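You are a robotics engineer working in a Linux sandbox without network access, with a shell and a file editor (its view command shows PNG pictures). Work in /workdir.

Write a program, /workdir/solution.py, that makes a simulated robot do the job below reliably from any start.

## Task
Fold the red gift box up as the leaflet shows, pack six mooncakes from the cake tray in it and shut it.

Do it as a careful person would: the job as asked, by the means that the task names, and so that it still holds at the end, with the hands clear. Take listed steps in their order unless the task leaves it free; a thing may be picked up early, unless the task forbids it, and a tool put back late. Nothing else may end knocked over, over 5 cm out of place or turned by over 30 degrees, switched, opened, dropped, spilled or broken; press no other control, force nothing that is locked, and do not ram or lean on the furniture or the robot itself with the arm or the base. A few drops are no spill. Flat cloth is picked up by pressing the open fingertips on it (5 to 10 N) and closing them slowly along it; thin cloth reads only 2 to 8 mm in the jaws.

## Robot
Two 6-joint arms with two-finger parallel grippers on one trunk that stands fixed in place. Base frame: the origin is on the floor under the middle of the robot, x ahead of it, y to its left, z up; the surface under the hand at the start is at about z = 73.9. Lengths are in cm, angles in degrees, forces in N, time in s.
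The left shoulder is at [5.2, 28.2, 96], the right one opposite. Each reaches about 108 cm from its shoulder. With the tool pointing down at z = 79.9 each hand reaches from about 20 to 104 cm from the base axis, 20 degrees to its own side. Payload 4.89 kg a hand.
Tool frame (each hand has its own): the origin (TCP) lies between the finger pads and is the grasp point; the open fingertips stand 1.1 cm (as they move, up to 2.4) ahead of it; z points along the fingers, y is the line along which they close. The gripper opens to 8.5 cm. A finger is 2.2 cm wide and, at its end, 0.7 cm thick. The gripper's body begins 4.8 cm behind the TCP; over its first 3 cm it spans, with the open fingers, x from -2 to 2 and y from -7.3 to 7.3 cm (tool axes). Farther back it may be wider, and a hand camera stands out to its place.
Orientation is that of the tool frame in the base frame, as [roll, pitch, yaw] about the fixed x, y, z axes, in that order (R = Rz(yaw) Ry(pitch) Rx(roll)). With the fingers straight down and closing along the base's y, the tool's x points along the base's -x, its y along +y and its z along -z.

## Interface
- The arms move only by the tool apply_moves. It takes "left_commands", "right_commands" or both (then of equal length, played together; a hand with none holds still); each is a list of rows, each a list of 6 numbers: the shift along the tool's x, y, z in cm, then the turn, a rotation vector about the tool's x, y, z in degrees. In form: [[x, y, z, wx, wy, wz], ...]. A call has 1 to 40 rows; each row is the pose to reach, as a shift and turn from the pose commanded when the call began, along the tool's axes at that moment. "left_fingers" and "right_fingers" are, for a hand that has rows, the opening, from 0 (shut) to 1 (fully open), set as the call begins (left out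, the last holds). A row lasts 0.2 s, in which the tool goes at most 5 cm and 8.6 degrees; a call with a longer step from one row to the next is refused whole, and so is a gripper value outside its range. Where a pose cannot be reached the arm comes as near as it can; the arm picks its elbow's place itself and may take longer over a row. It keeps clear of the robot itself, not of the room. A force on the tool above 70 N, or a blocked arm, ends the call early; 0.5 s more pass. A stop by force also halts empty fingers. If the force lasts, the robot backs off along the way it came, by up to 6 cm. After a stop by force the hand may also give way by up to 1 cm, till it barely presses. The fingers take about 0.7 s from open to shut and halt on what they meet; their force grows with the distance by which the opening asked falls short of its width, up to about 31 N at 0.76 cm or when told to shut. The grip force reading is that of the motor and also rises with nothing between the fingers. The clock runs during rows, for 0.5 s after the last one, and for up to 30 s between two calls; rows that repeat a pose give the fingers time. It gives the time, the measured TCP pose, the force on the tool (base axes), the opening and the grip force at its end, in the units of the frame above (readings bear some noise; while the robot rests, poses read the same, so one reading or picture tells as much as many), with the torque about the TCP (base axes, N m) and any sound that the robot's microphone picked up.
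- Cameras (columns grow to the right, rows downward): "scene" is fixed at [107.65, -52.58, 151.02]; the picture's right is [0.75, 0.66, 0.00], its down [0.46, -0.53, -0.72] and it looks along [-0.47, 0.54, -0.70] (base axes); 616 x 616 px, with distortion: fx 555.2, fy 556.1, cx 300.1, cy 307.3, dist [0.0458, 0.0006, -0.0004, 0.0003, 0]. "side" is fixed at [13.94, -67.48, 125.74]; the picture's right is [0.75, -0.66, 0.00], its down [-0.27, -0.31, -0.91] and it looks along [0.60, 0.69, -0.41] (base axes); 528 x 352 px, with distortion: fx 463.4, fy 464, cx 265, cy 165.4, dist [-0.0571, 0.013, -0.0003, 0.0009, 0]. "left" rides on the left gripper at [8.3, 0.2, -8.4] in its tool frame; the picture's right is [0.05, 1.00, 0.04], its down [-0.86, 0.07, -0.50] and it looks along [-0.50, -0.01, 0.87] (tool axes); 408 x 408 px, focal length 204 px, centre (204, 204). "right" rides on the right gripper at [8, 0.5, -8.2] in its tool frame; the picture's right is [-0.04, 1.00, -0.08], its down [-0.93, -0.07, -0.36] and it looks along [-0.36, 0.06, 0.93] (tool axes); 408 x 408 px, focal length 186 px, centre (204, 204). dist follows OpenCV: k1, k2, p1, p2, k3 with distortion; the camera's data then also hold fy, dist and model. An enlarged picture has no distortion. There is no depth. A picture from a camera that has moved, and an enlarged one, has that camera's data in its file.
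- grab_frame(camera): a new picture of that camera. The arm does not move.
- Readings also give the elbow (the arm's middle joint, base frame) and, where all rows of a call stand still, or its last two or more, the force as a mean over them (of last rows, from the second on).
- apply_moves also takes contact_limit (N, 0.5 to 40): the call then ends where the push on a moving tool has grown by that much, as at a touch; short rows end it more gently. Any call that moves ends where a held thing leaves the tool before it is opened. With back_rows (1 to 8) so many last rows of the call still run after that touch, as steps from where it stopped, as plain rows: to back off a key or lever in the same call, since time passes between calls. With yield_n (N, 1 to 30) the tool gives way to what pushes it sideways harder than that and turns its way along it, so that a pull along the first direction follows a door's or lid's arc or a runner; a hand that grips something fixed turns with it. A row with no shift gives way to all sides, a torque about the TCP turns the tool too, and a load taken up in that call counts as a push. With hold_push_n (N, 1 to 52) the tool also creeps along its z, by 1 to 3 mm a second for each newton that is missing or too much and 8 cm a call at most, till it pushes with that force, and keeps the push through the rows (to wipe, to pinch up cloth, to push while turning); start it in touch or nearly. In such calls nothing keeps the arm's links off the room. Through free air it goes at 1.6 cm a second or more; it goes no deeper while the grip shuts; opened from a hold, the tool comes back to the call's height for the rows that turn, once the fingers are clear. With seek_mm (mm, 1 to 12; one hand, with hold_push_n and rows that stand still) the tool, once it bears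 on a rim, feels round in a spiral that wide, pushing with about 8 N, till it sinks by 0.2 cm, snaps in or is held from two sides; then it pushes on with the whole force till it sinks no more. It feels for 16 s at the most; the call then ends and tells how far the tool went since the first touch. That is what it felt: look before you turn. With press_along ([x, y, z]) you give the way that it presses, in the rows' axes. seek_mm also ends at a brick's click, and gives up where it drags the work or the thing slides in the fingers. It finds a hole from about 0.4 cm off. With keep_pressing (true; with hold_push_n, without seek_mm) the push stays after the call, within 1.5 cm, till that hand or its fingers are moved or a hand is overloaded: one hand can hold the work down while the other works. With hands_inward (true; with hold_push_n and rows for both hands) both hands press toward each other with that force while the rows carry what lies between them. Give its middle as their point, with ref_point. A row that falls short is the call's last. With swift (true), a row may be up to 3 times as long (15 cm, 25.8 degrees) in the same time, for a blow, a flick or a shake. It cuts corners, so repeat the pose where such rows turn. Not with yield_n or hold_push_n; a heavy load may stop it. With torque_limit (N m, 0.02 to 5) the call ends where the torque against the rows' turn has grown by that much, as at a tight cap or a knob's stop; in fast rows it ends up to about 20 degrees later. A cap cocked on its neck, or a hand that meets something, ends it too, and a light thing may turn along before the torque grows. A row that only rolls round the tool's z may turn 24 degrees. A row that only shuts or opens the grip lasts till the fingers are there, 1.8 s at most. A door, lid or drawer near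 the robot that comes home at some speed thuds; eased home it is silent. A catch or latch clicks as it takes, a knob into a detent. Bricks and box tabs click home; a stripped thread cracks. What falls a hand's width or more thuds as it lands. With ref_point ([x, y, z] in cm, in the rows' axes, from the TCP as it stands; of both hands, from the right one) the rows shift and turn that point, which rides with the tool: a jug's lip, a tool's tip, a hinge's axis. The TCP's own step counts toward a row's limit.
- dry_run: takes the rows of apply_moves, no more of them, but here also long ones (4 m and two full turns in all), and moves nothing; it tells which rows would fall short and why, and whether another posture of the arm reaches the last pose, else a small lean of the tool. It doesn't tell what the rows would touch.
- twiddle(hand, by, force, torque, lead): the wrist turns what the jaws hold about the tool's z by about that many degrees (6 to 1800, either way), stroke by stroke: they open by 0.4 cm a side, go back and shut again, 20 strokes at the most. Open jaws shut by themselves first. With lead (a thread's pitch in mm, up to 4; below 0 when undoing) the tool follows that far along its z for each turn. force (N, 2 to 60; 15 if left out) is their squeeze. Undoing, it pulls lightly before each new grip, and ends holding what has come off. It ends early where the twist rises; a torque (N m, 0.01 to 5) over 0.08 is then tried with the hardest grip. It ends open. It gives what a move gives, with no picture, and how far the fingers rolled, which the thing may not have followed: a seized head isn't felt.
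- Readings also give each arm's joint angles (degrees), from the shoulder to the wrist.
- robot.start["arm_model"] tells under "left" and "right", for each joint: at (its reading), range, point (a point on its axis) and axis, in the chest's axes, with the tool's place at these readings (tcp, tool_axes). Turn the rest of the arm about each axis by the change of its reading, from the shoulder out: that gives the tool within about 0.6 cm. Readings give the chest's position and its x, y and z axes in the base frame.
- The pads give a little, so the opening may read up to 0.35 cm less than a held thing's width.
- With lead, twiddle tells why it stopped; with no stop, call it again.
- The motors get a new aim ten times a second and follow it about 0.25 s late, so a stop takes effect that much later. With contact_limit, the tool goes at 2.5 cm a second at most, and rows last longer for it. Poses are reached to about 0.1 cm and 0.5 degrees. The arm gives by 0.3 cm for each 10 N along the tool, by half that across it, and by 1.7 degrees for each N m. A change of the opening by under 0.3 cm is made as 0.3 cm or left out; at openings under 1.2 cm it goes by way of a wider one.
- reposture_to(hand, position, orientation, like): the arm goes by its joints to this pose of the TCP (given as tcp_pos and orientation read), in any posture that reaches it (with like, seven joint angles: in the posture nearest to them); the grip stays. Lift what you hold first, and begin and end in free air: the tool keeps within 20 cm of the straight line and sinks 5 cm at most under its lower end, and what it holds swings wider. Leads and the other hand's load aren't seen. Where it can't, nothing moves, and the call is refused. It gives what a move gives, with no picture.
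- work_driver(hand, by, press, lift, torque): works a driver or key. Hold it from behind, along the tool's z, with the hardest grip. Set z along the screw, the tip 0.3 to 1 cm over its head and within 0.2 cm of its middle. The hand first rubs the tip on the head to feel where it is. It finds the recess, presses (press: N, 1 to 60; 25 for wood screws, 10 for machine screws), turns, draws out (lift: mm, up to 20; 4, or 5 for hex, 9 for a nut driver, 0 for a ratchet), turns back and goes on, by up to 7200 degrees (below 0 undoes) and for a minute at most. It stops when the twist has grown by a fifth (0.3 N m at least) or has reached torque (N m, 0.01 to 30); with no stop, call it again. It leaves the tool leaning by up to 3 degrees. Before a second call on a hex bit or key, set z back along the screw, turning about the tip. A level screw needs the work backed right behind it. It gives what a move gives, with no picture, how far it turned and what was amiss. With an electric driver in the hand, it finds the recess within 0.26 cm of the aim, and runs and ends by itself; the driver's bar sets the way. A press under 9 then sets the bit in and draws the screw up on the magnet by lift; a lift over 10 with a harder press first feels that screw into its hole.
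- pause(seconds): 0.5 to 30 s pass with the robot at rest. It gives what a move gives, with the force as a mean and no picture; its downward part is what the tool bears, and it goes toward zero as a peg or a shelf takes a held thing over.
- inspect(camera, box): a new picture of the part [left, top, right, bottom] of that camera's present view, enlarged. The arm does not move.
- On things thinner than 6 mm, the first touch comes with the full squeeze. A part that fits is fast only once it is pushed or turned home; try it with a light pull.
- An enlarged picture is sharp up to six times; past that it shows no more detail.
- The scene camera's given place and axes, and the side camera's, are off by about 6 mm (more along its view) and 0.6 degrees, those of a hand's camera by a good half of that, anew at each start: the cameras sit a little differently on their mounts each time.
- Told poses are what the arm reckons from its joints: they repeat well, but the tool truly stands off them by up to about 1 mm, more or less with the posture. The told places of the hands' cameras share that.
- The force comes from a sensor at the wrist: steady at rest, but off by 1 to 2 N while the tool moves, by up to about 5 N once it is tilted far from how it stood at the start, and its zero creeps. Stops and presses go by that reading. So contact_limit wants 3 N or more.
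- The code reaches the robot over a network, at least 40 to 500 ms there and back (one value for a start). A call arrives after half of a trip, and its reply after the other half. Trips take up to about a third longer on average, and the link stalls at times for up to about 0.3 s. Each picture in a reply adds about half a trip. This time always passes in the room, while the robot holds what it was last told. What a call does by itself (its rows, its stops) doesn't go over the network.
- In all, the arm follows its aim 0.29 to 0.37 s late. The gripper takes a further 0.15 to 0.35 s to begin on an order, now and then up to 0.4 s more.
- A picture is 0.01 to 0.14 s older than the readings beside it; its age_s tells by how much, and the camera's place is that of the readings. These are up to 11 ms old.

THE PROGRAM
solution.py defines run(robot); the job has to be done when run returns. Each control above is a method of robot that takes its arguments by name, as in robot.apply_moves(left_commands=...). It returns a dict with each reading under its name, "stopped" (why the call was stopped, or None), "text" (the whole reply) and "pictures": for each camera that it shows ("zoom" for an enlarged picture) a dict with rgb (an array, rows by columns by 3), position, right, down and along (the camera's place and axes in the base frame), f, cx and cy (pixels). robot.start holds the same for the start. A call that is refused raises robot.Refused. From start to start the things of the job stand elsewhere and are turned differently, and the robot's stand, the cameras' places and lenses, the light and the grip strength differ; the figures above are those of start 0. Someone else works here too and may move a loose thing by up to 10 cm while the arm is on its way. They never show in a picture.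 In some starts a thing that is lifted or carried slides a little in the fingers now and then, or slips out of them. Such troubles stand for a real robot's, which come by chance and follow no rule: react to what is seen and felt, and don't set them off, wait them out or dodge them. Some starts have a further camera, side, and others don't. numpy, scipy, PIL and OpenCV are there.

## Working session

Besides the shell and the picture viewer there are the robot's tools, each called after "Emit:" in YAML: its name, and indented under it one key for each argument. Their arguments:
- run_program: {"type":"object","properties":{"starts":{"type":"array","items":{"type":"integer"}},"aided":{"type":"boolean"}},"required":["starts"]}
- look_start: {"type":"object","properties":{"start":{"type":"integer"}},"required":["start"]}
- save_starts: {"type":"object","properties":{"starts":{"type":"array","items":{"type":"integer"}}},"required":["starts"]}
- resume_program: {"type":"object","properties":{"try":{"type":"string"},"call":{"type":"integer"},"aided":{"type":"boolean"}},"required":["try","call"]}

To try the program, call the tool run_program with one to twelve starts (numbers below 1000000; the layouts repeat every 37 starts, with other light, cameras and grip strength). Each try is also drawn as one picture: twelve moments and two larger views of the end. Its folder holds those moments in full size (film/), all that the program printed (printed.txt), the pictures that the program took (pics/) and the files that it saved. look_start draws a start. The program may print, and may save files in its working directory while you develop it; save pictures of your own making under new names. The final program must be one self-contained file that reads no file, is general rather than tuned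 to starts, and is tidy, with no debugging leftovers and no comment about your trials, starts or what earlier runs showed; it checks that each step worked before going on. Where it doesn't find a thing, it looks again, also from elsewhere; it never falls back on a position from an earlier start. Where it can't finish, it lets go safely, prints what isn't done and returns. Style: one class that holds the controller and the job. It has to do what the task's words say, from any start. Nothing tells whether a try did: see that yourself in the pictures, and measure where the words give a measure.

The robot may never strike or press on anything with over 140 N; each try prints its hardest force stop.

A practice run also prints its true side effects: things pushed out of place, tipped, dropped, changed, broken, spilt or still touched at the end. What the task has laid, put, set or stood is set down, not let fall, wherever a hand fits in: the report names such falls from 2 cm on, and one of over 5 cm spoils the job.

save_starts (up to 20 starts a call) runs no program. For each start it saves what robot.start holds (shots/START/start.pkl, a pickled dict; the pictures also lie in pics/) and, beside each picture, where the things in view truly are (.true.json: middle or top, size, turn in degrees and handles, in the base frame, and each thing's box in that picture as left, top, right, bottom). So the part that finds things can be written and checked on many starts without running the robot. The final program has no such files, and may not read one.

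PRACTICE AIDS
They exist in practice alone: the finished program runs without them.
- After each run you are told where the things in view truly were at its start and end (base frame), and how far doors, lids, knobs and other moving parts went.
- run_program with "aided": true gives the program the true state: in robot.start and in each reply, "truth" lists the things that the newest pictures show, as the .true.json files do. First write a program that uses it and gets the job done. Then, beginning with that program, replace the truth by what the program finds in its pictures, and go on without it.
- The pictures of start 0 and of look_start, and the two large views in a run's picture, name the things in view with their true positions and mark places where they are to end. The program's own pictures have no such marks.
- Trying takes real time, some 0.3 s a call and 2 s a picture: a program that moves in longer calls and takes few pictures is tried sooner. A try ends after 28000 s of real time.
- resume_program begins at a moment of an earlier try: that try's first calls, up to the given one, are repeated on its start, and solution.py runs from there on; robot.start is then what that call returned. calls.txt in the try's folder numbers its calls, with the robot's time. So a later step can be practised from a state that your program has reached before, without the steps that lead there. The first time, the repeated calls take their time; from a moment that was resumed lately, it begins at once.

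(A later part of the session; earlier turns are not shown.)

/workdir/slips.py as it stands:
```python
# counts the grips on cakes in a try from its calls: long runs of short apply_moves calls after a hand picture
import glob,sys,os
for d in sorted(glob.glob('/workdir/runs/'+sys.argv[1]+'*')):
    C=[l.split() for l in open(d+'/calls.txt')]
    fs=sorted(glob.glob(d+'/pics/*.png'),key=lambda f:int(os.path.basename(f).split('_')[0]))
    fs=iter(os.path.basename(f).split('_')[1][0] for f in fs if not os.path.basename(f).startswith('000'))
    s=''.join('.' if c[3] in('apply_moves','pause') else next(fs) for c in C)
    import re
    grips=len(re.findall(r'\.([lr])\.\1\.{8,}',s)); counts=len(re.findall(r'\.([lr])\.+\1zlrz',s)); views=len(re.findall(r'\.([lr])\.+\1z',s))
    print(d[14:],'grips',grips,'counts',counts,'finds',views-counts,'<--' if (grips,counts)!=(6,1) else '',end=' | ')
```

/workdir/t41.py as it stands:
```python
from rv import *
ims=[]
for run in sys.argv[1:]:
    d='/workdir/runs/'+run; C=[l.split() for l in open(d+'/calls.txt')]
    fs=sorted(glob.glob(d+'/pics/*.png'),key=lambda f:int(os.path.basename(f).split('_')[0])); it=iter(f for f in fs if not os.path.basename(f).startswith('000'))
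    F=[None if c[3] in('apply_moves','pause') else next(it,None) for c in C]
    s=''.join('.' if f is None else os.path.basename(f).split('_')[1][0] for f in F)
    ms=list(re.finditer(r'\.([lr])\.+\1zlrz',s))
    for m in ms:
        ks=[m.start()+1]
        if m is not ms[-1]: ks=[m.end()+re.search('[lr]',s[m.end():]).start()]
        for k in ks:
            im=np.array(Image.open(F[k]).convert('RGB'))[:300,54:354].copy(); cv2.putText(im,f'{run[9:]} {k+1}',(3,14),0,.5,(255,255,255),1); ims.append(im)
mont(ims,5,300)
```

Emit:
run_program:
  starts: [3001,3002,3003,3004,3005,3006,3007,3008,3009,3010,3011,3012]

```text
start 3001: the program ran to its end; ended at 1166 s after 712 calls; force stops 0; side effects: none; picture: runs/077_start3001/film.png
truly, at the start (base frame, cm): red gift box middle [76.4, 10.6, 74.0], turned -7.0 degrees; mooncake middle [78.3, -30.7, 75.4], turned 107.0 degrees; red gift box inside top [76.4, 10.7, 74.1], turned -7.0 degrees; mooncake middle [74.8, -20.7, 75.4], turned -78.0 degrees; mooncake middle [65.6, -37.3, 75.4], turned -170.0 degrees; mooncake middle [63.6, -29.1, 75.4], turned -137.0 degrees; mooncake middle [72.1, -31.8, 75.4], turned -68.0 degrees; mooncake middle [69.3, -26.6, 75.4], turned -62.0 degrees; red gift box left side middle [64.3, 12.0, 74.0], turned to 0.0 degrees (shut 90.0, open 0.0); red gift box left front ear middle [63.2, 2.2, 74.0], turned to -0.0 degrees (shut 90.0, open 0.0); red gift box left back ear middle [65.5, 21.7, 74.0], turned to 0.0 degrees (shut 90.0, open 0.0); cake tray middle [70.2, -29.3, 74.3], turned 119.0 degrees; red gift box front wall middle [75.3, 0.8, 74.0], turned to -0.0 degrees (shut 90.0, open 0.0); red gift box wall top middle [74.9, -2.0, 74.0], turned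 to -0.0 degrees (shut 90.0, open 0.0); red gift box inner wall middle [74.6, -4.8, 74.0], turned to -0.0 degrees (shut 90.0, open 0.0); red gift box back wall middle [77.6, 20.3, 74.0], turned to -0.0 degrees (shut 90.0, open 0.0)
truly, at the end (base frame, cm): red gift box middle [73.7, 12.1, 74.0], turned 3.0 degrees; mooncake middle [79.0, 15.1, 75.3], turned -76.0 degrees; red gift box inside top [73.7, 12.2, 74.1], turned 3.0 degrees; mooncake middle [79.2, 9.7, 75.3], turned -74.0 degrees; mooncake middle [73.6, 14.8, 75.3], turned -134.0 degrees; mooncake middle [73.9, 9.5, 75.3], turned 109.0 degrees; mooncake middle [68.3, 14.5, 75.3], turned -65.0 degrees; mooncake middle [68.4, 9.1, 75.3], turned -167.0 degrees; cake tray middle [70.2, -29.3, 74.3], turned 119.0 degrees; red gift box left back ear middle [66.5, 18.7, 76.6], turned to 91.6 degrees (shut 90.0, open 0.0); red gift box back wall middle [73.4, 19.4, 76.6], turned to 87.8 degrees (shut 90.0, open 0.0); red gift box left lid wing middle [64.5, 11.8, 77.3], turned to 91.2 degrees (shut 90.0, open 0.0); red gift box left side middle [64.1, 11.7, 76.6], turned to 89.4 degrees (shut 90.0, open 0.0); red gift box left front ear middle [67.3, 4.8, 76.6], turned to 89.6 degrees (shut 90.0, open 0.0); red gift box lid middle [73.7, 12.7, 79.3], turned to 91.0 degrees (shut 90.0, open 0.0); red gift box right back ear middle [80.2, 19.3, 76.6], turned to 91.6 degrees (shut 90.0, open 0.0)
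truly, parts that move: red gift box left side turns from 90 (shut) to 0 (open) degrees: 0 at the start, 0 to 155.5 on the way, 89.4 at the end; red gift box left front ear turns from 90 (shut) to 0 (open) degrees: -0 at the start, -42.4 to 171.4 on the way, 89.6 at the end; red gift box left back ear turns from 90 (shut) to 0 (open) degrees: 0 at the start, -42.3 to 172 on the way, 91.6 at the end; red gift box front wall turns from 90 (shut) to 0 (open) degrees: -0 at the start, -0 to 90.6 on the way, 89.5 at the end; red gift box wall top turns from 90 (shut) to 0 (open) degrees: -0 at the start, -0 to 101 on the way, 90.1 at the end; red gift box inner wall turns from 90 (shut) to 0 (open) degrees: -0 at the start, -0 to 107 on the way, 89.1 at the end; red gift box back wall turns from 90 (shut) to 0 (open) degrees: -0 at the start, -0.1 to 90.5 on the way, 87.8 at the end; red gift box right side turns from 90 (shut) to 0 (open) degrees: 0 at the start, 0 to 154 on the way, 89.4 at the end
The box is folded, packed with six mooncakes and shut.

start 3002: the program ran to its end; ended at 1095 s after 761 calls; force stops 0; side effects: none; picture: runs/077_start3002/film.png
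truly, at the start (base frame, cm): red gift box middle [80.3, 32.7, 73.5], turned 56.0 degrees; mooncake middle [80.0, -4.1, 75.1], turned -104.0 degrees; red gift box inside top [80.2, 32.8, 73.6], turned 56.0 degrees; mooncake middle [95.8, -7.9, 75.1], turned -27.0 degrees; mooncake middle [89.4, -9.4, 75.1], turned 49.0 degrees; mooncake middle [83.0, -9.5, 75.1], turned 160.0 degrees; mooncake middle [94.0, -1.7, 75.1], turned 123.0 degrees; mooncake middle [87.9, -2.3, 75.1], turned -134.0 degrees; red gift box lid middle [64.3, 43.4, 73.5], turned to -0.0 degrees (shut 90.0, open 0.0); red gift box back wall middle [72.1, 38.2, 73.5], turned to -0.0 degrees (shut 90.0, open 0.0); red gift box left lid wing middle [57.7, 34.3, 73.5], turned to 0.0 degrees (shut 90.0, open 0.0); red gift box left back ear middle [65.4, 28.0, 73.5], turned to 0.0 degrees (shut 90.0, open 0.0); red gift box right lid wing middle [70.2, 53.0, 73.5], turned to 0.0 degrees (shut 90.0, open 0.0); red gift box lid flap middle [56.8, 48.4, 73.5], turned to -0.0 degrees (shut 90.0, open 0.0); red gift box right back ear middle [79.0, 48.3, 73.5], turned to 0.0 degrees (shut 90.0, open 0.0); red gift box left side middle [73.5, 22.6, 73.5], turned to 0.0 degrees (shut 90.0, open 0.0)
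truly, at the end (base frame, cm): red gift box middle [76.7, 12.7, 73.5], turned 4.0 degrees; mooncake middle [82.2, 15.9, 74.9], turned -173.0 degrees; red gift box inside top [76.7, 12.8, 73.6], turned 4.0 degrees; mooncake middle [82.5, 10.4, 74.9], turned -68.0 degrees; mooncake middle [76.6, 15.4, 74.9], turned -116.0 degrees; mooncake middle [76.9, 10.0, 74.9], turned -130.0 degrees; mooncake middle [71.2, 15.1, 74.9], turned 164.0 degrees; mooncake middle [71.7, 9.7, 74.9], turned 53.0 degrees; red gift box left back ear middle [69.4, 19.2, 76.1], turned to 90.5 degrees (shut 90.0, open 0.0); red gift box back wall middle [76.2, 20.0, 76.1], turned to 87.7 degrees (shut 90.0, open 0.0); red gift box left lid wing middle [67.5, 12.2, 76.9], turned to 90.6 degrees (shut 90.0, open 0.0); red gift box left side middle [67.1, 12.1, 76.1], turned to 89.5 degrees (shut 90.0, open 0.0); red gift box left front ear middle [70.5, 5.3, 76.1], turned to 89.6 degrees (shut 90.0, open 0.0); red gift box lid middle [76.7, 13.3, 78.9], turned to 90.7 degrees (shut 90.0, open 0.0); red gift box right back ear middle [83.1, 20.1, 76.1], turned to 91.0 degrees (shut 90.0, open 0.0); red gift box wall top middle [77.2, 5.7, 78.7], turned to 91.0 degrees (shut 90.0, open 0.0)
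truly, parts that move: red gift box lid turns from 90 (shut) to 0 (open) degrees: -0 at the start, -0.5 to 90.7 on the way, 90.7 at the end; red gift box back wall turns from 90 (shut) to 0 (open) degrees: -0 at the start, -0.1 to 90.5 on the way, 87.7 at the end; red gift box left lid wing turns from 90 (shut) to 0 (open) degrees: 0 at the start, -0.1 to 172 on the way, 90.6 at the end; red gift box left back ear turns from 90 (shut) to 0 (open) degrees: 0 at the start, -42 to 170.4 on the way, 90.5 at the end; red gift box right lid wing turns from 90 (shut) to 0 (open) degrees: 0 at the start, 0 to 172 on the way, 90.5 at the end; red gift box lid flap turns from 90 (shut) to 0 (open) degrees: -0 at the start, -0 to 158.2 on the way, 89 at the end; red gift box right back ear turns from 90 (shut) to 0 (open) degrees: 0 at the start, -40.8 to 171.8 on the way, 91 at the end; red gift box left side turns from 90 (shut) to 0 (open) degrees: 0 at the start, 0 to 155.4 on the way, 89.5 at the end
The box is folded, packed with six mooncakes and shut.

start 3003: the program ran to its end; ended at 1375 s after 804 calls; force stops 0; side effects: none; picture: runs/077_start3003/film.png
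truly, at the start (base frame, cm): red gift box middle [79.2, 1.7, 75.0], turned -28.0 degrees; mooncake middle [81.4, -42.6, 76.6], turned 15.0 degrees; red gift box inside top [79.3, 1.8, 75.1], turned -28.0 degrees; mooncake middle [65.7, -36.9, 76.6], turned 160.0 degrees; mooncake middle [80.4, -36.2, 76.6], turned 141.0 degrees; mooncake middle [72.7, -36.1, 76.6], turned 99.0 degrees; mooncake middle [65.0, -43.6, 76.6], turned 46.0 degrees; mooncake middle [72.2, -44.0, 76.6], turned 128.0 degrees; red gift box left front ear middle [63.8, -1.3, 75.0], turned to -0.0 degrees (shut 90.0, open 0.0); red gift box left side middle [68.5, 7.5, 75.0], turned to 0.0 degrees (shut 90.0, open 0.0); red gift box front wall middle [74.6, -7.0, 75.0], turned to -0.0 degrees (shut 90.0, open 0.0); red gift box wall top middle [73.3, -9.5, 75.0], turned to -0.0 degrees (shut 90.0, open 0.0); red gift box left back ear middle [73.1, 16.0, 75.0], turned to 0.0 degrees (shut 90.0, open 0.0); red gift box inner wall middle [71.9, -11.9, 75.0], turned to -0.0 degrees (shut 90.0, open 0.0); red gift box back wall middle [83.9, 10.3, 75.0], turned to -0.0 degrees (shut 90.0, open 0.0); red gift box left lid wing middle [78.6, 24.3, 75.0], turned to 0.0 degrees (shut 90.0, open 0.0)
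truly, at the end (base frame, cm): red gift box middle [75.2, -4.5, 75.0], turned -19.0 degrees; mooncake middle [81.0, -3.7, 76.4], turned 96.0 degrees; red gift box inside top [75.2, -4.4, 75.1], turned -19.0 degrees; mooncake middle [79.5, -8.7, 76.4], turned 137.0 degrees; mooncake middle [75.8, -2.2, 76.4], turned 157.0 degrees; mooncake middle [74.4, -7.0, 76.4], turned 11.0 degrees; mooncake middle [70.7, -0.5, 76.4], turned 125.0 degrees; mooncake middle [69.2, -5.3, 76.4], turned 42.0 degrees; cake tray middle [74.1, -40.7, 75.4], turned 90.0 degrees; red gift box left back ear middle [70.9, 4.2, 77.6], turned to 91.8 degrees (shut 90.0, open 0.0); red gift box left front ear middle [66.6, -9.0, 77.6], turned to 89.6 degrees (shut 90.0, open 0.0); red gift box wall top middle [72.9, -11.1, 80.2], turned to 85.3 degrees (shut 90.0, open 0.0); red gift box left lid wing middle [66.5, -1.5, 78.5], turned to 91.4 degrees (shut 90.0, open 0.0); red gift box front wall middle [72.8, -11.4, 77.6], turned to 89.5 degrees (shut 90.0, open 0.0); red gift box left side middle [66.0, -1.4, 77.6], turned to 89.5 degrees (shut 90.0, open 0.0); red gift box lid flap middle [73.1, -10.6, 78.6], turned to 89.9 degrees (shut 90.0, open 0.0)
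truly, parts that move: red gift box left front ear turns from 90 (shut) to 0 (open) degrees: -0 at the start, -44.6 to 171.1 on the way, 89.6 at the end; red gift box left side turns from 90 (shut) to 0 (open) degrees: 0 at the start, 0 to 155.9 on the way, 89.5 at the end; red gift box front wall turns from 90 (shut) to 0 (open) degrees: -0 at the start, -0 to 90.5 on the way, 89.5 at the end; red gift box wall top turns from 90 (shut) to 0 (open) degrees: -0 at the start, -0 to 88.6 on the way, 85.3 at the end; red gift box left back ear turns from 90 (shut) to 0 (open) degrees: 0 at the start, -44.5 to 172 on the way, 91.8 at the end; red gift box inner wall turns from 90 (shut) to 0 (open) degrees: -0 at the start, -0 to 127.5 on the way, 93.8 at the end; red gift box back wall turns from 90 (shut) to 0 (open) degrees: -0 at the start, -0.1 to 90.5 on the way, 87.8 at the end; red gift box left lid wing turns from 90 (shut) to 0 (open) degrees: 0 at the start, 0 to 172 on the way, 91.4 at the end
The box is folded, packed with six mooncakes and shut.

start 3004: the program ran to its end; ended at 1315 s after 736 calls; force stops 0; side effects: none; picture: runs/077_start3004/film.png
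truly, at the start (base frame, cm): red gift box middle [71.1, 2.0, 74.3], turned -8.0 degrees; mooncake middle [69.7, -29.0, 75.8], turned -53.0 degrees; red gift box inside top [71.1, 2.1, 74.4], turned -8.0 degrees; mooncake middle [85.1, -31.2, 75.8], turned -117.0 degrees; mooncake middle [78.3, -34.1, 75.8], turned 17.0 degrees; mooncake middle [82.4, -24.2, 75.8], turned -141.0 degrees; mooncake middle [71.1, -37.3, 75.8], turned -59.0 degrees; mooncake middle [75.7, -27.4, 75.8], turned 89.0 degrees; red gift box left side middle [59.0, 3.8, 74.3], turned to 0.0 degrees (shut 90.0, open 0.0); red gift box left back ear middle [60.5, 13.4, 74.3], turned to 0.0 degrees (shut 90.0, open 0.0); red gift box left front ear middle [57.6, -6.0, 74.3], turned to -0.0 degrees (shut 90.0, open 0.0); red gift box back wall middle [72.6, 11.7, 74.3], turned to -0.0 degrees (shut 90.0, open 0.0); red gift box front wall middle [69.7, -7.8, 74.3], turned to -0.0 degrees (shut 90.0, open 0.0); red gift box left lid wing middle [62.9, 23.0, 74.3], turned to 0.0 degrees (shut 90.0, open 0.0); red gift box wall top middle [69.2, -10.6, 74.3], turned to -0.0 degrees (shut 90.0, open 0.0); red gift box inner wall middle [68.8, -13.3, 74.3], turned to -0.0 degrees (shut 90.0, open 0.0)
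truly, at the end (base frame, cm): red gift box middle [67.5, 1.9, 74.3], turned -9.0 degrees; mooncake middle [73.4, 3.6, 75.7], turned -134.0 degrees; red gift box inside top [67.6, 2.0, 74.4], turned -9.0 degrees; mooncake middle [72.7, -1.6, 75.7], turned 80.0 degrees; mooncake middle [68.1, 4.4, 75.7], turned -47.0 degrees; mooncake middle [67.2, -0.9, 75.7], turned -111.0 degrees; mooncake middle [62.8, 5.3, 75.7], turned 22.0 degrees; mooncake middle [62.3, 0.0, 75.7], turned -53.0 degrees; red gift box left back ear middle [61.9, 9.8, 76.9], turned to 91.7 degrees (shut 90.0, open 0.0); red gift box left front ear middle [59.8, -3.9, 76.9], turned to 89.6 degrees (shut 90.0, open 0.0); red gift box wall top middle [66.4, -5.1, 79.5], turned to 92.1 degrees (shut 90.0, open 0.0); red gift box front wall middle [66.4, -5.3, 76.9], turned to 89.5 degrees (shut 90.0, open 0.0); red gift box lid flap middle [66.5, -4.4, 77.8], turned to 89.4 degrees (shut 90.0, open 0.0); red gift box inner wall middle [66.4, -4.8, 76.9], turned to 87.1 degrees (shut 90.0, open 0.0); red gift box left lid wing middle [58.5, 3.5, 77.7], turned to 91.5 degrees (shut 90.0, open 0.0); red gift box left side middle [58.0, 3.4, 76.9], turned to 89.5 degrees (shut 90.0, open 0.0)
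truly, parts that move: red gift box left side turns from 90 (shut) to 0 (open) degrees: 0 at the start, 0 to 157.1 on the way, 89.5 at the end; red gift box left back ear turns from 90 (shut) to 0 (open) degrees: 0 at the start, -48.3 to 170 on the way, 91.7 at the end; red gift box left front ear turns from 90 (shut) to 0 (open) degrees: -0 at the start, -48.3 to 172 on the way, 89.6 at the end; red gift box back wall turns from 90 (shut) to 0 (open) degrees: -0 at the start, -0.1 to 90.5 on the way, 87.8 at the end; red gift box front wall turns from 90 (shut) to 0 (open) degrees: -0 at the start, -0 to 90.5 on the way, 89.5 at the end; red gift box left lid wing turns from 90 (shut) to 0 (open) degrees: 0 at the start, 0 to 172 on the way, 91.5 at the end; red gift box wall top turns from 90 (shut) to 0 (open) degrees: -0 at the start, -0 to 102 on the way, 92.1 at the end; red gift box inner wall turns from 90 (shut) to 0 (open) degrees: -0 at the start, -0 to 106.6 on the way, 87.1 at the end
The box is folded, packed with six mooncakes and shut.

start 3005: the program ran to its end; ended at 1194 s after 741 calls; force stops 0; side effects: none; picture: runs/077_start3005/film.png
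truly, at the start (base frame, cm): red gift box middle [66.8, 36.0, 73.8], turned 38.0 degrees; mooncake middle [74.1, 3.1, 75.4], turned 17.0 degrees; red gift box inside top [66.8, 36.1, 73.9], turned 38.0 degrees; mooncake middle [70.8, -5.1, 75.4], turned 92.0 degrees; mooncake middle [66.9, 7.2, 75.4], turned 125.0 degrees; mooncake middle [77.7, -5.4, 75.4], turned 113.0 degrees; mooncake middle [73.2, 11.0, 75.4], turned -46.0 degrees; mooncake middle [67.9, 0.6, 75.4], turned 102.0 degrees; red gift box back wall middle [60.8, 43.8, 73.8], turned to -0.0 degrees (shut 90.0, open 0.0); red gift box right back ear middle [70.5, 51.2, 73.8], turned to 0.0 degrees (shut 90.0, open 0.0); red gift box right side middle [76.5, 43.5, 73.8], turned to 0.0 degrees (shut 90.0, open 0.0); red gift box lid middle [55.0, 51.2, 73.8], turned to -0.0 degrees (shut 90.0, open 0.0); red gift box front wall middle [72.9, 28.3, 73.8], turned to -0.0 degrees (shut 90.0, open 0.0); red gift box left back ear middle [51.2, 36.2, 73.8], turned to 0.0 degrees (shut 90.0, open 0.0); red gift box left side middle [57.2, 28.5, 73.8], turned to 0.0 degrees (shut 90.0, open 0.0); red gift box right lid wing middle [63.7, 58.4, 73.8], turned to 0.0 degrees (shut 90.0, open 0.0)
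truly, at the end (base frame, cm): red gift box middle [66.5, 25.6, 73.8], turned 29.0 degrees; mooncake middle [69.8, 30.6, 75.2], turned -32.0 degrees; red gift box inside top [66.4, 25.7, 73.9], turned 29.0 degrees; mooncake middle [72.4, 26.0, 75.2], turned 124.0 degrees; mooncake middle [65.0, 28.0, 75.2], turned 31.0 degrees; mooncake middle [67.8, 23.4, 75.2], turned 101.0 degrees; mooncake middle [60.3, 25.5, 75.2], turned 106.0 degrees; mooncake middle [63.1, 20.7, 75.2], turned 112.0 degrees; red gift box back wall middle [62.9, 32.0, 76.4], turned to 87.7 degrees (shut 90.0, open 0.0); red gift box left back ear middle [57.1, 28.4, 76.4], turned to 90.5 degrees (shut 90.0, open 0.0); red gift box right back ear middle [69.1, 35.0, 76.4], turned to 90.5 degrees (shut 90.0, open 0.0); red gift box lid middle [66.2, 26.1, 79.2], turned to 90.3 degrees (shut 90.0, open 0.0); red gift box left lid wing middle [58.3, 21.3, 77.2], turned to 90.9 degrees (shut 90.0, open 0.0); red gift box left side middle [58.1, 21.0, 76.4], turned to 89.7 degrees (shut 90.0, open 0.0); red gift box right lid wing middle [74.5, 30.2, 77.2], turned to 91.3 degrees (shut 90.0, open 0.0); cake tray middle [71.6, 1.7, 74.2], turned -164.0 degrees
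truly, parts that move: red gift box back wall turns from 90 (shut) to 0 (open) degrees: -0 at the start, -0.3 to 90.5 on the way, 87.7 at the end; red gift box right back ear turns from 90 (shut) to 0 (open) degrees: 0 at the start, -44 to 169.9 on the way, 90.5 at the end; red gift box right side turns from 90 (shut) to 0 (open) degrees: 0 at the start, 0 to 155.9 on the way, 89.7 at the end; red gift box lid turns from 90 (shut) to 0 (open) degrees: -0 at the start, -0.5 to 90.3 on the way, 90.3 at the end; red gift box front wall turns from 90 (shut) to 0 (open) degrees: -0 at the start, -0 to 90.5 on the way, 89.5 at the end; red gift box left back ear turns from 90 (shut) to 0 (open) degrees: 0 at the start, -49.4 to 170.3 on the way, 90.5 at the end; red gift box left side turns from 90 (shut) to 0 (open) degrees: 0 at the start, 0 to 157.2 on the way, 89.7 at the end; red gift box right lid wing turns from 90 (shut) to 0 (open) degrees: 0 at the start, 0 to 172 on the way, 91.3 at the end
The box is folded, packed with six mooncakes and shut.

start 3006: the program ran to its end; ended at 1081 s after 706 calls; force stops 0; side effects: none; picture: runs/077_start3006/film.png
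truly, at the start (base frame, cm): red gift box middle [71.4, -17.3, 74.0], turned -10.0 degrees; mooncake middle [69.2, -39.9, 75.7], turned -98.0 degrees; red gift box inside top [71.5, -17.2, 74.1], turned -10.0 degrees; mooncake middle [69.1, -46.7, 75.6], turned 73.0 degrees; mooncake middle [82.8, -43.9, 75.7], turned 155.0 degrees; mooncake middle [80.8, -51.4, 75.6], turned 60.0 degrees; mooncake middle [74.7, -47.0, 75.6], turned 39.0 degrees; mooncake middle [76.0, -41.1, 75.7], turned -155.0 degrees; red gift box left back ear middle [61.1, -5.6, 74.0], turned to 0.0 degrees (shut 90.0, open 0.0); red gift box left lid wing middle [63.6, 3.9, 74.0], turned to 0.0 degrees (shut 90.0, open 0.0); red gift box left side middle [59.4, -15.2, 74.0], turned to -0.0 degrees (shut 90.0, open 0.0); red gift box lid middle [74.7, 1.7, 74.0], turned to 0.0 degrees (shut 90.0, open 0.0); red gift box back wall middle [73.1, -7.6, 74.0], turned to 0.0 degrees (shut 90.0, open 0.0); red gift box lid flap middle [76.2, 10.6, 74.0], turned to 0.0 degrees (shut 90.0, open 0.0); red gift box left front ear middle [57.8, -25.0, 74.0], turned to -0.0 degrees (shut 90.0, open 0.0); red gift box right lid wing middle [85.8, 0.2, 74.0], turned to 0.0 degrees (shut 90.0, open 0.0)
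truly, at the end (base frame, cm): red gift box middle [68.9, -13.9, 74.0], turned -11.0 degrees; mooncake middle [74.6, -12.3, 75.4], turned -95.0 degrees; red gift box inside top [68.9, -13.8, 74.1], turned -11.0 degrees; mooncake middle [73.6, -17.6, 75.4], turned -151.0 degrees; mooncake middle [69.3, -11.3, 75.4], turned 78.0 degrees; mooncake middle [68.4, -16.6, 75.4], turned 158.0 degrees; mooncake middle [64.2, -10.2, 75.4], turned 42.0 degrees; mooncake middle [63.1, -15.5, 75.4], turned 63.0 degrees; red gift box left front ear middle [60.9, -19.5, 76.6], turned to 89.6 degrees (shut 90.0, open 0.0); red gift box wall top middle [67.5, -20.8, 79.2], turned to 91.1 degrees (shut 90.0, open 0.0); cake tray middle [76.1, -44.9, 74.3], turned 70.0 degrees; red gift box front wall middle [67.4, -21.0, 76.6], turned to 89.5 degrees (shut 90.0, open 0.0); red gift box lid flap middle [67.6, -20.2, 77.4], turned to 89.1 degrees (shut 90.0, open 0.0); red gift box inner wall middle [67.5, -20.5, 76.6], turned to 88.1 degrees (shut 90.0, open 0.0); red gift box right front ear middle [74.0, -22.1, 76.6], turned to 89.6 degrees (shut 90.0, open 0.0); red gift box left lid wing middle [59.8, -12.0, 77.4], turned to 90.9 degrees (shut 90.0, open 0.0)
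truly, parts that move: red gift box left back ear turns from 90 (shut) to 0 (open) degrees: 0 at the start, -47.3 to 171.3 on the way, 92.2 at the end; red gift box left lid wing turns from 90 (shut) to 0 (open) degrees: 0 at the start, 0 to 172 on the way, 90.9 at the end; red gift box left side turns from 90 (shut) to 0 (open) degrees: -0 at the start, -0 to 156.8 on the way, 89.5 at the end; red gift box lid turns from 90 (shut) to 0 (open) degrees: 0 at the start, -0.6 to 90.6 on the way, 90.5 at the end; red gift box back wall turns from 90 (shut) to 0 (open) degrees: 0 at the start, -0.2 to 90.5 on the way, 87.6 at the end; red gift box lid flap turns from 90 (shut) to 0 (open) degrees: 0 at the start, 0 to 159.5 on the way, 89.1 at the end; red gift box left front ear turns from 90 (shut) to 0 (open) degrees: -0 at the start, -47.4 to 172 on the way, 89.6 at the end; red gift box right lid wing turns from 90 (shut) to 0 (open) degrees: 0 at the start, 0 to 172 on the way, 91 at the end
The box is folded, packed with six mooncakes and shut.

start 3007: the program ran to its end; ended at 1201 s after 710 calls; force stops 0; side effects: none; picture: runs/077_start3007/film.png
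truly, at the start (base frame, cm): red gift box middle [69.6, 20.9, 74.0], turned 1.0 degrees; mooncake middle [75.3, 0.9, 75.7], turned -111.0 degrees; red gift box inside top [69.6, 21.0, 74.1], turned 1.0 degrees; mooncake middle [78.0, -4.3, 75.7], turned 17.0 degrees; mooncake middle [75.0, -14.0, 75.6], turned 106.0 degrees; mooncake middle [72.5, -8.1, 75.7], turned -54.0 degrees; mooncake middle [82.5, -9.7, 75.6], turned 113.0 degrees; mooncake middle [69.4, -2.9, 75.7], turned -101.0 degrees; red gift box left side middle [57.4, 20.7, 74.0], turned to -0.0 degrees (shut 90.0, open 0.0); red gift box left front ear middle [57.6, 10.8, 74.0], turned to -0.0 degrees (shut 90.0, open 0.0); red gift box left back ear middle [57.3, 30.5, 74.0], turned to 0.0 degrees (shut 90.0, open 0.0); red gift box front wall middle [69.7, 11.1, 74.0], turned to -0.0 degrees (shut 90.0, open 0.0); red gift box wall top middle [69.8, 8.2, 74.0], turned to -0.0 degrees (shut 90.0, open 0.0); red gift box back wall middle [69.5, 30.7, 74.0], turned to -0.0 degrees (shut 90.0, open 0.0); red gift box inner wall middle [69.8, 5.4, 74.0], turned to -0.0 degrees (shut 90.0, open 0.0); red gift box left lid wing middle [58.1, 40.4, 74.0], turned to 0.0 degrees (shut 90.0, open 0.0)
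truly, at the end (base frame, cm): red gift box middle [65.0, 24.6, 74.0], turned 20.0 degrees; mooncake middle [69.3, 29.3, 75.4], turned -120.0 degrees; red gift box inside top [65.0, 24.8, 74.1], turned 20.0 degrees; mooncake middle [71.2, 24.0, 75.4], turned -95.0 degrees; mooncake middle [64.5, 27.1, 75.4], turned 23.0 degrees; mooncake middle [66.1, 22.1, 75.4], turned -47.0 degrees; mooncake middle [59.2, 25.2, 75.4], turned 119.0 degrees; mooncake middle [61.1, 20.3, 75.4], turned 112.0 degrees; red gift box left back ear middle [56.2, 28.7, 76.6], turned to 91.1 degrees (shut 90.0, open 0.0); red gift box back wall middle [62.5, 31.5, 76.6], turned to 87.7 degrees (shut 90.0, open 0.0); red gift box right back ear middle [69.0, 33.5, 76.6], turned to 91.1 degrees (shut 90.0, open 0.0); red gift box lid middle [64.8, 25.2, 79.5], turned to 89.9 degrees (shut 90.0, open 0.0); red gift box left lid wing middle [56.4, 21.5, 77.5], turned to 91.3 degrees (shut 90.0, open 0.0); red gift box left side middle [56.0, 21.3, 76.6], turned to 89.2 degrees (shut 90.0, open 0.0); cake tray middle [75.5, -7.6, 74.4], turned 33.0 degrees; red gift box right lid wing middle [73.6, 28.0, 77.5], turned to 92.0 degrees (shut 90.0, open 0.0)
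truly, parts that move: red gift box left side turns from 90 (shut) to 0 (open) degrees: -0 at the start, -0 to 158.2 on the way, 89.2 at the end; red gift box left front ear turns from 90 (shut) to 0 (open) degrees: -0 at the start, -53.1 to 170.8 on the way, 89.6 at the end; red gift box left back ear turns from 90 (shut) to 0 (open) degrees: 0 at the start, -53 to 171 on the way, 91.1 at the end; red gift box front wall turns from 90 (shut) to 0 (open) degrees: -0 at the start, -0 to 90.5 on the way, 89.5 at the end; red gift box wall top turns from 90 (shut) to 0 (open) degrees: -0 at the start, -0 to 89.9 on the way, 86.7 at the end; red gift box back wall turns from 90 (shut) to 0 (open) degrees: -0 at the start, -0.6 to 90.5 on the way, 87.7 at the end; red gift box inner wall turns from 90 (shut) to 0 (open) degrees: -0 at the start, -0 to 125 on the way, 92.5 at the end; red gift box left lid wing turns from 90 (shut) to 0 (open) degrees: 0 at the start, 0 to 172 on the way, 91.3 at the end
The box is folded, packed with six mooncakes and shut.

start 3008: the program ran to its end; ended at 1478 s after 744 calls; force stops 0; side effects: none; picture: runs/077_start3008/film.png
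truly, at the start (base frame, cm): red gift box middle [75.2, 16.0, 75.0], turned -12.0 degrees; mooncake middle [87.6, -27.7, 76.7], turned -164.0 degrees; red gift box inside top [75.2, 16.1, 75.1], turned -12.0 degrees; mooncake middle [83.3, -19.9, 76.7], turned 35.0 degrees; mooncake middle [80.5, -25.5, 76.7], turned -76.0 degrees; mooncake middle [89.2, -19.1, 76.7], turned 76.0 degrees; mooncake middle [75.7, -16.1, 76.7], turned 82.0 degrees; mooncake middle [74.1, -22.2, 76.7], turned -125.0 degrees; red gift box left side middle [63.2, 18.5, 75.0], turned to 0.0 degrees (shut 90.0, open 0.0); red gift box left back ear middle [65.3, 28.1, 75.0], turned to 0.0 degrees (shut 90.0, open 0.0); red gift box left front ear middle [61.2, 8.8, 75.0], turned to -0.0 degrees (shut 90.0, open 0.0); red gift box back wall middle [77.2, 25.6, 75.0], turned to -0.0 degrees (shut 90.0, open 0.0); red gift box left lid wing middle [68.2, 37.5, 75.0], turned to 0.0 degrees (shut 90.0, open 0.0); red gift box front wall middle [73.2, 6.4, 75.0], turned to -0.0 degrees (shut 90.0, open 0.0); red gift box wall top middle [72.6, 3.6, 75.0], turned to -0.0 degrees (shut 90.0, open 0.0); red gift box lid middle [79.1, 34.9, 75.0], turned to 0.0 degrees (shut 90.0, open 0.0)
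truly, at the end (base frame, cm): red gift box middle [72.7, 11.7, 75.0], turned -12.0 degrees; mooncake middle [78.6, 13.4, 76.5], turned 84.0 degrees; red gift box inside top [72.7, 11.9, 75.1], turned -12.0 degrees; mooncake middle [77.6, 8.1, 76.5], turned 23.0 degrees; mooncake middle [73.2, 14.4, 76.5], turned 179.0 degrees; mooncake middle [72.4, 9.2, 76.5], turned 78.0 degrees; mooncake middle [68.2, 15.6, 76.5], turned -72.0 degrees; mooncake middle [67.2, 10.2, 76.5], turned -161.0 degrees; red gift box left back ear middle [67.4, 19.9, 77.6], turned to 91.6 degrees (shut 90.0, open 0.0); red gift box left lid wing middle [63.7, 13.7, 78.4], turned to 92.2 degrees (shut 90.0, open 0.0); red gift box left side middle [63.3, 13.7, 77.6], turned to 89.6 degrees (shut 90.0, open 0.0); red gift box back wall middle [74.1, 18.9, 77.6], turned to 87.8 degrees (shut 90.0, open 0.0); cake tray middle [83.3, -22.0, 75.4], turned 75.0 degrees; red gift box left front ear middle [64.7, 6.2, 77.6], turned to 89.6 degrees (shut 90.0, open 0.0); red gift box wall top middle [71.3, 4.9, 80.2], turned to 92.8 degrees (shut 90.0, open 0.0); red gift box lid middle [72.8, 12.3, 80.4], turned to 90.5 degrees (shut 90.0, open 0.0)
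truly, parts that move: red gift box left side turns from 90 (shut) to 0 (open) degrees: 0 at the start, 0 to 157.1 on the way, 89.6 at the end; red gift box left back ear turns from 90 (shut) to 0 (open) degrees: 0 at the start, -48.6 to 170.2 on the way, 91.6 at the end; red gift box left front ear turns from 90 (shut) to 0 (open) degrees: -0 at the start, -48.7 to 170.5 on the way, 89.6 at the end; red gift box back wall turns from 90 (shut) to 0 (open) degrees: -0 at the start, -0.1 to 90.5 on the way, 87.8 at the end; red gift box left lid wing turns from 90 (shut) to 0 (open) degrees: 0 at the start, 0 to 172 on the way, 92.2 at the end; red gift box front wall turns from 90 (shut) to 0 (open) degrees: -0 at the start, -0 to 90.5 on the way, 89.5 at the end; red gift box wall top turns from 90 (shut) to 0 (open) degrees: -0 at the start, -0 to 102 on the way, 92.8 at the end; red gift box lid turns from 90 (shut) to 0 (open) degrees: 0 at the start, -0.3 to 90.5 on the way, 90.5 at the end
The box is folded, packed with six mooncakes and shut.

start 3009: the program ran to its end; ended at 1428 s after 755 calls; force stops 0; side effects: none; picture: runs/077_start3009/film.png
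truly, at the start (base frame, cm): red gift box middle [75.9, 6.8, 74.3], turned -37.0 degrees; mooncake middle [75.3, -14.0, 76.0], turned -93.0 degrees; red gift box inside top [76.0, 6.9, 74.4], turned -37.0 degrees; mooncake middle [69.9, -18.5, 76.0], turned 143.0 degrees; mooncake middle [76.6, -22.0, 75.9], turned 101.0 degrees; mooncake middle [80.4, -27.9, 75.9], turned 27.0 degrees; mooncake middle [87.0, -22.6, 75.9], turned -157.0 degrees; mooncake middle [81.9, -18.0, 75.9], turned -141.0 degrees; red gift box left side middle [66.2, 14.2, 74.3], turned to -0.0 degrees (shut 90.0, open 0.0); red gift box left front ear middle [60.3, 6.3, 74.3], turned to -0.0 degrees (shut 90.0, open 0.0); red gift box left back ear middle [72.1, 21.9, 74.3], turned to 0.0 degrees (shut 90.0, open 0.0); red gift box front wall middle [70.0, -1.0, 74.3], turned to -0.0 degrees (shut 90.0, open 0.0); red gift box wall top middle [68.3, -3.3, 74.3], turned to -0.0 degrees (shut 90.0, open 0.0); red gift box inner wall middle [66.6, -5.5, 74.3], turned to -0.0 degrees (shut 90.0, open 0.0); cake tray middle [77.9, -20.3, 74.8], turned -140.0 degrees; red gift box back wall middle [81.9, 14.6, 74.3], turned to -0.0 degrees (shut 90.0, open 0.0)
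truly, at the end (base frame, cm): red gift box middle [77.6, 13.0, 74.3], turned 19.0 degrees; mooncake middle [81.9, 17.7, 75.6], turned -90.0 degrees; red gift box inside top [77.5, 13.1, 74.4], turned 19.0 degrees; mooncake middle [83.9, 12.2, 75.6], turned -152.0 degrees; mooncake middle [76.8, 15.7, 75.6], turned 146.0 degrees; mooncake middle [78.4, 10.6, 75.6], turned 105.0 degrees; mooncake middle [71.6, 13.7, 75.6], turned -154.0 degrees; mooncake middle [73.4, 8.7, 75.6], turned 31.0 degrees; cake tray middle [78.0, -20.3, 74.7], turned -140.0 degrees; red gift box left back ear middle [68.9, 17.3, 76.9], turned to 92.1 degrees (shut 90.0, open 0.0); red gift box back wall middle [75.2, 19.9, 76.9], turned to 87.8 degrees (shut 90.0, open 0.0); red gift box right back ear middle [81.9, 21.7, 76.9], turned to 92.1 degrees (shut 90.0, open 0.0); red gift box left front ear middle [73.4, 4.2, 76.9], turned to 89.6 degrees (shut 90.0, open 0.0); red gift box left lid wing middle [68.8, 10.2, 77.7], turned to 92.0 degrees (shut 90.0, open 0.0); red gift box lid middle [77.4, 13.5, 79.7], turned to 90.3 degrees (shut 90.0, open 0.0); red gift box left side middle [68.4, 9.9, 76.9], turned to 89.5 degrees (shut 90.0, open 0.0)
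truly, parts that move: red gift box left side turns from 90 (shut) to 0 (open) degrees: -0 at the start, -0 to 157.8 on the way, 89.5 at the end; red gift box left front ear turns from 90 (shut) to 0 (open) degrees: -0 at the start, -51.3 to 171.6 on the way, 89.6 at the end; red gift box left back ear turns from 90 (shut) to 0 (open) degrees: 0 at the start, -51.2 to 171.2 on the way, 92.1 at the end; red gift box front wall turns from 90 (shut) to 0 (open) degrees: -0 at the start, -0 to 90.6 on the way, 89.5 at the end; red gift box wall top turns from 90 (shut) to 0 (open) degrees: -0 at the start, -0 to 101.9 on the way, 92.4 at the end; red gift box inner wall turns from 90 (shut) to 0 (open) degrees: -0 at the start, -0 to 96.3 on the way, 86.8 at the end; red gift box back wall turns from 90 (shut) to 0 (open) degrees: -0 at the start, -0.5 to 90.5 on the way, 87.8 at the end; red gift box right side turns from 90 (shut) to 0 (open) degrees: -0.1 at the start, -0.1 to 153.9 on the way, 89.5 at the end
The box is folded, packed with six mooncakes and shut.

start 3010: the program ran to its end; ended at 1226 s after 718 calls; force stops 0; side effects: none; picture: runs/077_start3010/film.png
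truly, at the start (base frame, cm): red gift box middle [70.9, 13.2, 74.7], turned -22.0 degrees; mooncake middle [83.4, -36.5, 76.3], turned -46.0 degrees; red gift box inside top [71.0, 13.3, 74.8], turned -22.0 degrees; mooncake middle [66.5, -26.6, 76.3], turned 130.0 degrees; mooncake middle [77.4, -38.9, 76.3], turned 105.0 degrees; mooncake middle [73.7, -33.1, 76.3], turned 100.0 degrees; mooncake middle [79.7, -28.7, 76.3], turned -40.0 degrees; mooncake middle [73.4, -24.0, 76.3], turned -12.0 degrees; red gift box left front ear middle [55.9, 8.6, 74.7], turned to -0.0 degrees (shut 90.0, open 0.0); red gift box wall top middle [66.2, 1.5, 74.7], turned to -0.0 degrees (shut 90.0, open 0.0); red gift box inner wall middle [65.2, -1.1, 74.7], turned to -0.0 degrees (shut 90.0, open 0.0); red gift box front wall middle [67.3, 4.1, 74.7], turned to -0.0 degrees (shut 90.0, open 0.0); red gift box left side middle [59.6, 17.8, 74.7], turned to -0.0 degrees (shut 90.0, open 0.0); cake tray middle [75.5, -31.2, 75.1], turned 34.0 degrees; red gift box left back ear middle [63.3, 26.8, 74.7], turned to 0.0 degrees (shut 90.0, open 0.0); red gift box right front ear middle [78.5, -0.5, 74.7], turned to -0.0 degrees (shut 90.0, open 0.0)
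truly, at the end (base frame, cm): red gift box middle [69.7, 13.7, 74.7], turned -2.0 degrees; mooncake middle [75.3, 16.2, 76.1], turned -14.0 degrees; red gift box inside top [69.7, 13.9, 74.8], turned -2.0 degrees; mooncake middle [75.4, 10.7, 76.1], turned 127.0 degrees; mooncake middle [69.8, 16.2, 76.1], turned -42.0 degrees; mooncake middle [69.7, 11.1, 76.1], turned 97.0 degrees; mooncake middle [64.5, 16.5, 76.1], turned -18.0 degrees; mooncake middle [64.6, 11.2, 76.1], turned 118.0 degrees; red gift box left back ear middle [63.1, 20.9, 77.3], turned to 91.1 degrees (shut 90.0, open 0.0); cake tray middle [75.5, -31.2, 75.1], turned 34.0 degrees; red gift box back wall middle [69.9, 21.0, 77.3], turned to 87.7 degrees (shut 90.0, open 0.0); red gift box left lid wing middle [60.5, 14.2, 78.1], turned to 91.1 degrees (shut 90.0, open 0.0); red gift box left side middle [60.0, 14.1, 77.3], turned to 89.5 degrees (shut 90.0, open 0.0); red gift box left front ear middle [62.7, 7.0, 77.3], turned to 89.6 degrees (shut 90.0, open 0.0); red gift box lid middle [69.7, 14.3, 80.1], turned to 90.6 degrees (shut 90.0, open 0.0); red gift box right back ear middle [76.8, 20.4, 77.3], turned to 91.1 degrees (shut 90.0, open 0.0)
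truly, parts that move: red gift box left front ear turns from 90 (shut) to 0 (open) degrees: -0 at the start, -50.2 to 171.1 on the way, 89.6 at the end; red gift box wall top turns from 90 (shut) to 0 (open) degrees: -0 at the start, -0 to 102.2 on the way, 91.7 at the end; red gift box inner wall turns from 90 (shut) to 0 (open) degrees: -0 at the start, -0 to 106.6 on the way, 87.5 at the end; red gift box front wall turns from 90 (shut) to 0 (open) degrees: -0 at the start, -0 to 90.6 on the way, 89.5 at the end; red gift box left side turns from 90 (shut) to 0 (open) degrees: -0 at the start, -0 to 157.4 on the way, 89.5 at the end; red gift box left back ear turns from 90 (shut) to 0 (open) degrees: 0 at the start, -50.1 to 170.9 on the way, 91.1 at the end; red gift box right front ear turns from 90 (shut) to 0 (open) degrees: -0 at the start, -35.9 to 170.3 on the way, 89.6 at the end; red gift box back wall turns from 90 (shut) to 0 (open) degrees: -0 at the start, -0.1 to 90.5 on the way, 87.7 at the end
The box is folded, packed with six mooncakes and shut.

start 3011: the program ran to its end; ended at 1013 s after 647 calls; force stops 0; side effects: none; picture: runs/077_start3011/film.png
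truly, at the start (base frame, cm): red gift box middle [66.0, 16.1, 73.4], turned 30.0 degrees; mooncake middle [66.7, -20.6, 75.0], turned -56.0 degrees; red gift box inside top [65.9, 16.2, 73.5], turned 30.0 degrees; mooncake middle [73.8, -16.6, 75.0], turned 80.0 degrees; mooncake middle [80.9, -31.1, 75.0], turned -43.0 degrees; mooncake middle [71.0, -27.5, 75.0], turned -104.0 degrees; mooncake middle [73.2, -33.6, 75.0], turned 118.0 degrees; mooncake middle [76.9, -23.8, 75.0], turned 37.0 degrees; red gift box left side middle [55.4, 10.1, 73.4], turned to 0.0 degrees (shut 90.0, open 0.0); red gift box left back ear middle [50.6, 18.6, 73.4], turned to 0.0 degrees (shut 90.0, open 0.0); red gift box back wall middle [61.1, 24.6, 73.4], turned to -0.0 degrees (shut 90.0, open 0.0); red gift box left front ear middle [60.3, 1.5, 73.4], turned to -0.0 degrees (shut 90.0, open 0.0); red gift box left lid wing middle [46.5, 27.6, 73.4], turned to 0.0 degrees (shut 90.0, open 0.0); red gift box front wall middle [70.8, 7.6, 73.4], turned to -0.0 degrees (shut 90.0, open 0.0); red gift box lid middle [56.5, 32.9, 73.4], turned to 0.0 degrees (shut 90.0, open 0.0); red gift box wall top middle [72.2, 5.1, 73.4], turned to -0.0 degrees (shut 90.0, open 0.0)
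truly, at the end (base frame, cm): red gift box middle [65.3, 13.3, 73.4], turned 9.0 degrees; mooncake middle [70.3, 16.8, 74.8], turned 74.0 degrees; red gift box inside top [65.3, 13.5, 73.5], turned 9.0 degrees; mooncake middle [71.2, 11.4, 74.8], turned -62.0 degrees; mooncake middle [65.0, 16.1, 74.8], turned 31.0 degrees; mooncake middle [65.8, 10.6, 74.8], turned -111.0 degrees; mooncake middle [59.6, 15.3, 74.8], turned -51.0 degrees; mooncake middle [60.5, 9.8, 74.8], turned 112.0 degrees; red gift box left back ear middle [57.4, 19.1, 76.0], turned to 90.9 degrees (shut 90.0, open 0.0); cake tray middle [73.6, -24.3, 73.8], turned 28.0 degrees; red gift box back wall middle [64.1, 20.6, 76.0], turned to 87.7 degrees (shut 90.0, open 0.0); red gift box left lid wing middle [56.1, 12.0, 76.9], turned to 90.8 degrees (shut 90.0, open 0.0); red gift box left side middle [55.8, 11.8, 76.0], turned to 89.2 degrees (shut 90.0, open 0.0); red gift box left front ear middle [59.7, 5.4, 76.0], turned to 89.6 degrees (shut 90.0, open 0.0); red gift box right back ear middle [71.0, 21.2, 76.0], turned to 90.9 degrees (shut 90.0, open 0.0); red gift box lid middle [65.2, 13.9, 78.9], turned to 89.6 degrees (shut 90.0, open 0.0)
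truly, parts that move: red gift box left side turns from 90 (shut) to 0 (open) degrees: 0 at the start, 0 to 156.6 on the way, 89.2 at the end; red gift box left back ear turns from 90 (shut) to 0 (open) degrees: 0 at the start, -46.4 to 171.9 on the way, 90.9 at the end; red gift box back wall turns from 90 (shut) to 0 (open) degrees: -0 at the start, -0.4 to 90.5 on the way, 87.7 at the end; red gift box left front ear turns from 90 (shut) to 0 (open) degrees: -0 at the start, -46.5 to 172 on the way, 89.6 at the end; red gift box left lid wing turns from 90 (shut) to 0 (open) degrees: 0 at the start, 0 to 172 on the way, 90.8 at the end; red gift box front wall turns from 90 (shut) to 0 (open) degrees: -0 at the start, -0 to 90.6 on the way, 89.5 at the end; red gift box lid turns from 90 (shut) to 0 (open) degrees: 0 at the start, -0.2 to 89.6 on the way, 89.6 at the end; red gift box wall top turns from 90 (shut) to 0 (open) degrees: -0 at the start, -0 to 88.2 on the way, 85.1 at the end
The box is folded, packed with six mooncakes and shut.

start 3012: the program ran to its end; ended at 971 s after 635 calls; force stops 0; side effects: none; picture: runs/077_start3012/film.png
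truly, at the start (base frame, cm): red gift box middle [74.7, 8.1, 74.0], turned -12.0 degrees; mooncake middle [73.9, -26.9, 75.6], turned 175.0 degrees; red gift box inside top [74.7, 8.2, 74.1], turned -12.0 degrees; mooncake middle [83.4, -28.5, 75.6], turned -180.0 degrees; mooncake middle [79.4, -24.6, 75.6], turned -107.0 degrees; mooncake middle [76.3, -32.9, 75.6], turned 176.0 degrees; mooncake middle [70.3, -21.1, 75.6], turned 95.0 degrees; mooncake middle [77.9, -16.9, 75.6], turned 40.0 degrees; red gift box left side middle [62.7, 10.7, 74.0], turned to 0.0 degrees (shut 90.0, open 0.0); red gift box left front ear middle [60.7, 1.0, 74.0], turned to -0.0 degrees (shut 90.0, open 0.0); red gift box left back ear middle [64.9, 20.2, 74.0], turned to 0.0 degrees (shut 90.0, open 0.0); cake tray middle [76.9, -24.5, 74.3], turned 25.0 degrees; red gift box front wall middle [72.6, -1.5, 74.0], turned to -0.0 degrees (shut 90.0, open 0.0); red gift box wall top middle [71.9, -4.3, 74.0], turned to -0.0 degrees (shut 90.0, open 0.0); red gift box back wall middle [76.8, 17.7, 74.0], turned to -0.0 degrees (shut 90.0, open 0.0); red gift box inner wall middle [71.3, -7.0, 74.0], turned to -0.0 degrees (shut 90.0, open 0.0)
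truly, at the end (base frame, cm): red gift box middle [70.3, 9.9, 74.0], turned -3.0 degrees; mooncake middle [76.1, 12.4, 75.4], turned 36.0 degrees; red gift box inside top [70.3, 10.0, 74.1], turned -3.0 degrees; mooncake middle [75.7, 7.0, 75.4], turned 92.0 degrees; mooncake middle [70.6, 12.7, 75.4], turned -125.0 degrees; mooncake middle [70.4, 7.3, 75.4], turned 172.0 degrees; mooncake middle [65.3, 13.1, 75.4], turned 177.0 degrees; mooncake middle [65.0, 7.5, 75.4], turned 173.0 degrees; red gift box left back ear middle [63.9, 17.2, 76.6], turned to 90.9 degrees (shut 90.0, open 0.0); cake tray middle [76.9, -24.5, 74.3], turned 25.0 degrees; red gift box back wall middle [70.7, 17.2, 76.6], turned to 87.6 degrees (shut 90.0, open 0.0); red gift box left lid wing middle [61.1, 10.5, 77.6], turned to 90.4 degrees (shut 90.0, open 0.0); red gift box left front ear middle [63.2, 3.3, 76.6], turned to 89.6 degrees (shut 90.0, open 0.0); red gift box left side middle [60.7, 10.4, 76.6], turned to 89.4 degrees (shut 90.0, open 0.0); red gift box wall top middle [69.8, 2.9, 79.2], turned to 91.6 degrees (shut 90.0, open 0.0); red gift box front wall middle [69.8, 2.6, 76.6], turned to 89.5 degrees (shut 90.0, open 0.0)
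truly, parts that move: red gift box left side turns from 90 (shut) to 0 (open) degrees: 0 at the start, 0 to 156.3 on the way, 89.4 at the end; red gift box left front ear turns from 90 (shut) to 0 (open) degrees: -0 at the start, -45.6 to 172 on the way, 89.6 at the end; red gift box left back ear turns from 90 (shut) to 0 (open) degrees: 0 at the start, -45.5 to 171.3 on the way, 90.9 at the end; red gift box front wall turns from 90 (shut) to 0 (open) degrees: -0 at the start, -0 to 90.6 on the way, 89.5 at the end; red gift box wall top turns from 90 (shut) to 0 (open) degrees: -0 at the start, -0 to 102.4 on the way, 91.6 at the end; red gift box back wall turns from 90 (shut) to 0 (open) degrees: -0 at the start, -0.2 to 90.5 on the way, 87.6 at the end; red gift box inner wall turns from 90 (shut) to 0 (open) degrees: -0 at the start, -0 to 107.2 on the way, 87.6 at the end; red gift box right side turns from 90 (shut) to 0 (open) degrees: 0 at the start, 0 to 154.3 on the way, 89.5 at the end
The box is folded, packed with six mooncakes and shut.
```

```bash
cd /workdir && python slips.py 077; echo; python t41.py $(cd runs; ls -d 077_*) && cp v/m.png v/cakes.png; cat ends.py; python ends.py 077; cp v/m.png v/ends.png; mkdir -p src_v5; cp src/*.py src_v5/; md5sum solution.py final_v5.py; grep -n -E "open\(|pickle|import (os|sys|time)|truth|print\(" solution.py; grep -c "^class " solution.py
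```

```text
077_start3001 grips 6 counts 1 finds 1  | 077_start3002 grips 6 counts 2 finds 1 <-- | 077_start3003 grips 6 counts 1 finds 1  | 077_start3004 grips 6 counts 1 finds 1  | 077_start3005 grips 6 counts 1 finds 1  | 077_start3006 grips 6 counts 1 finds 2  | 077_start3007 grips 6 counts 1 finds 2  | 077_start3008 grips 6 counts 2 finds 2 <-- | 077_start3009 grips 6 counts 1 finds 2  | 077_start3010 grips 6 counts 1 finds 1  | 077_start3011 grips 6 counts 1 finds 1  | 077_start3012 grips 6 counts 2 finds 2 <-- | 
from rv import *
ims=[]
for d in sorted(glob.glob(f'runs/{sys.argv[1]}_*')):
    fs=sorted(glob.glob(d+'/pics/*zoom*.png') or glob.glob(d+'/pics/*scene*.png'),key=lambda f:int(os.path.basename(f).split('_')[0]))
    im=np.array(Image.open(fs[-1]).convert('RGB')); h=im.shape[0]; im=im[int(.22*h):int(.82*h),int(.24*h):int(.84*h)].copy()
    cv2.putText(im,d.split('start')[1],(5,25),0,0.9,(255,255,0),2); ims.append(im)
mont(ims,4,340)
f5ce806f8b7587137a43f9ed3585fe39  solution.py
f5ce806f8b7587137a43f9ed3585fe39  final_v5.py
1419:            print("There is no room to turn a fallen cake face up; it is packed as it lies.")
1487:            print("The box is folded, packed with six mooncakes and shut.")
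1490:            print(f"Not done, as {trouble}. Still to fold: {left}. Cakes still to pack: {len(self.slots)}.")
1
```

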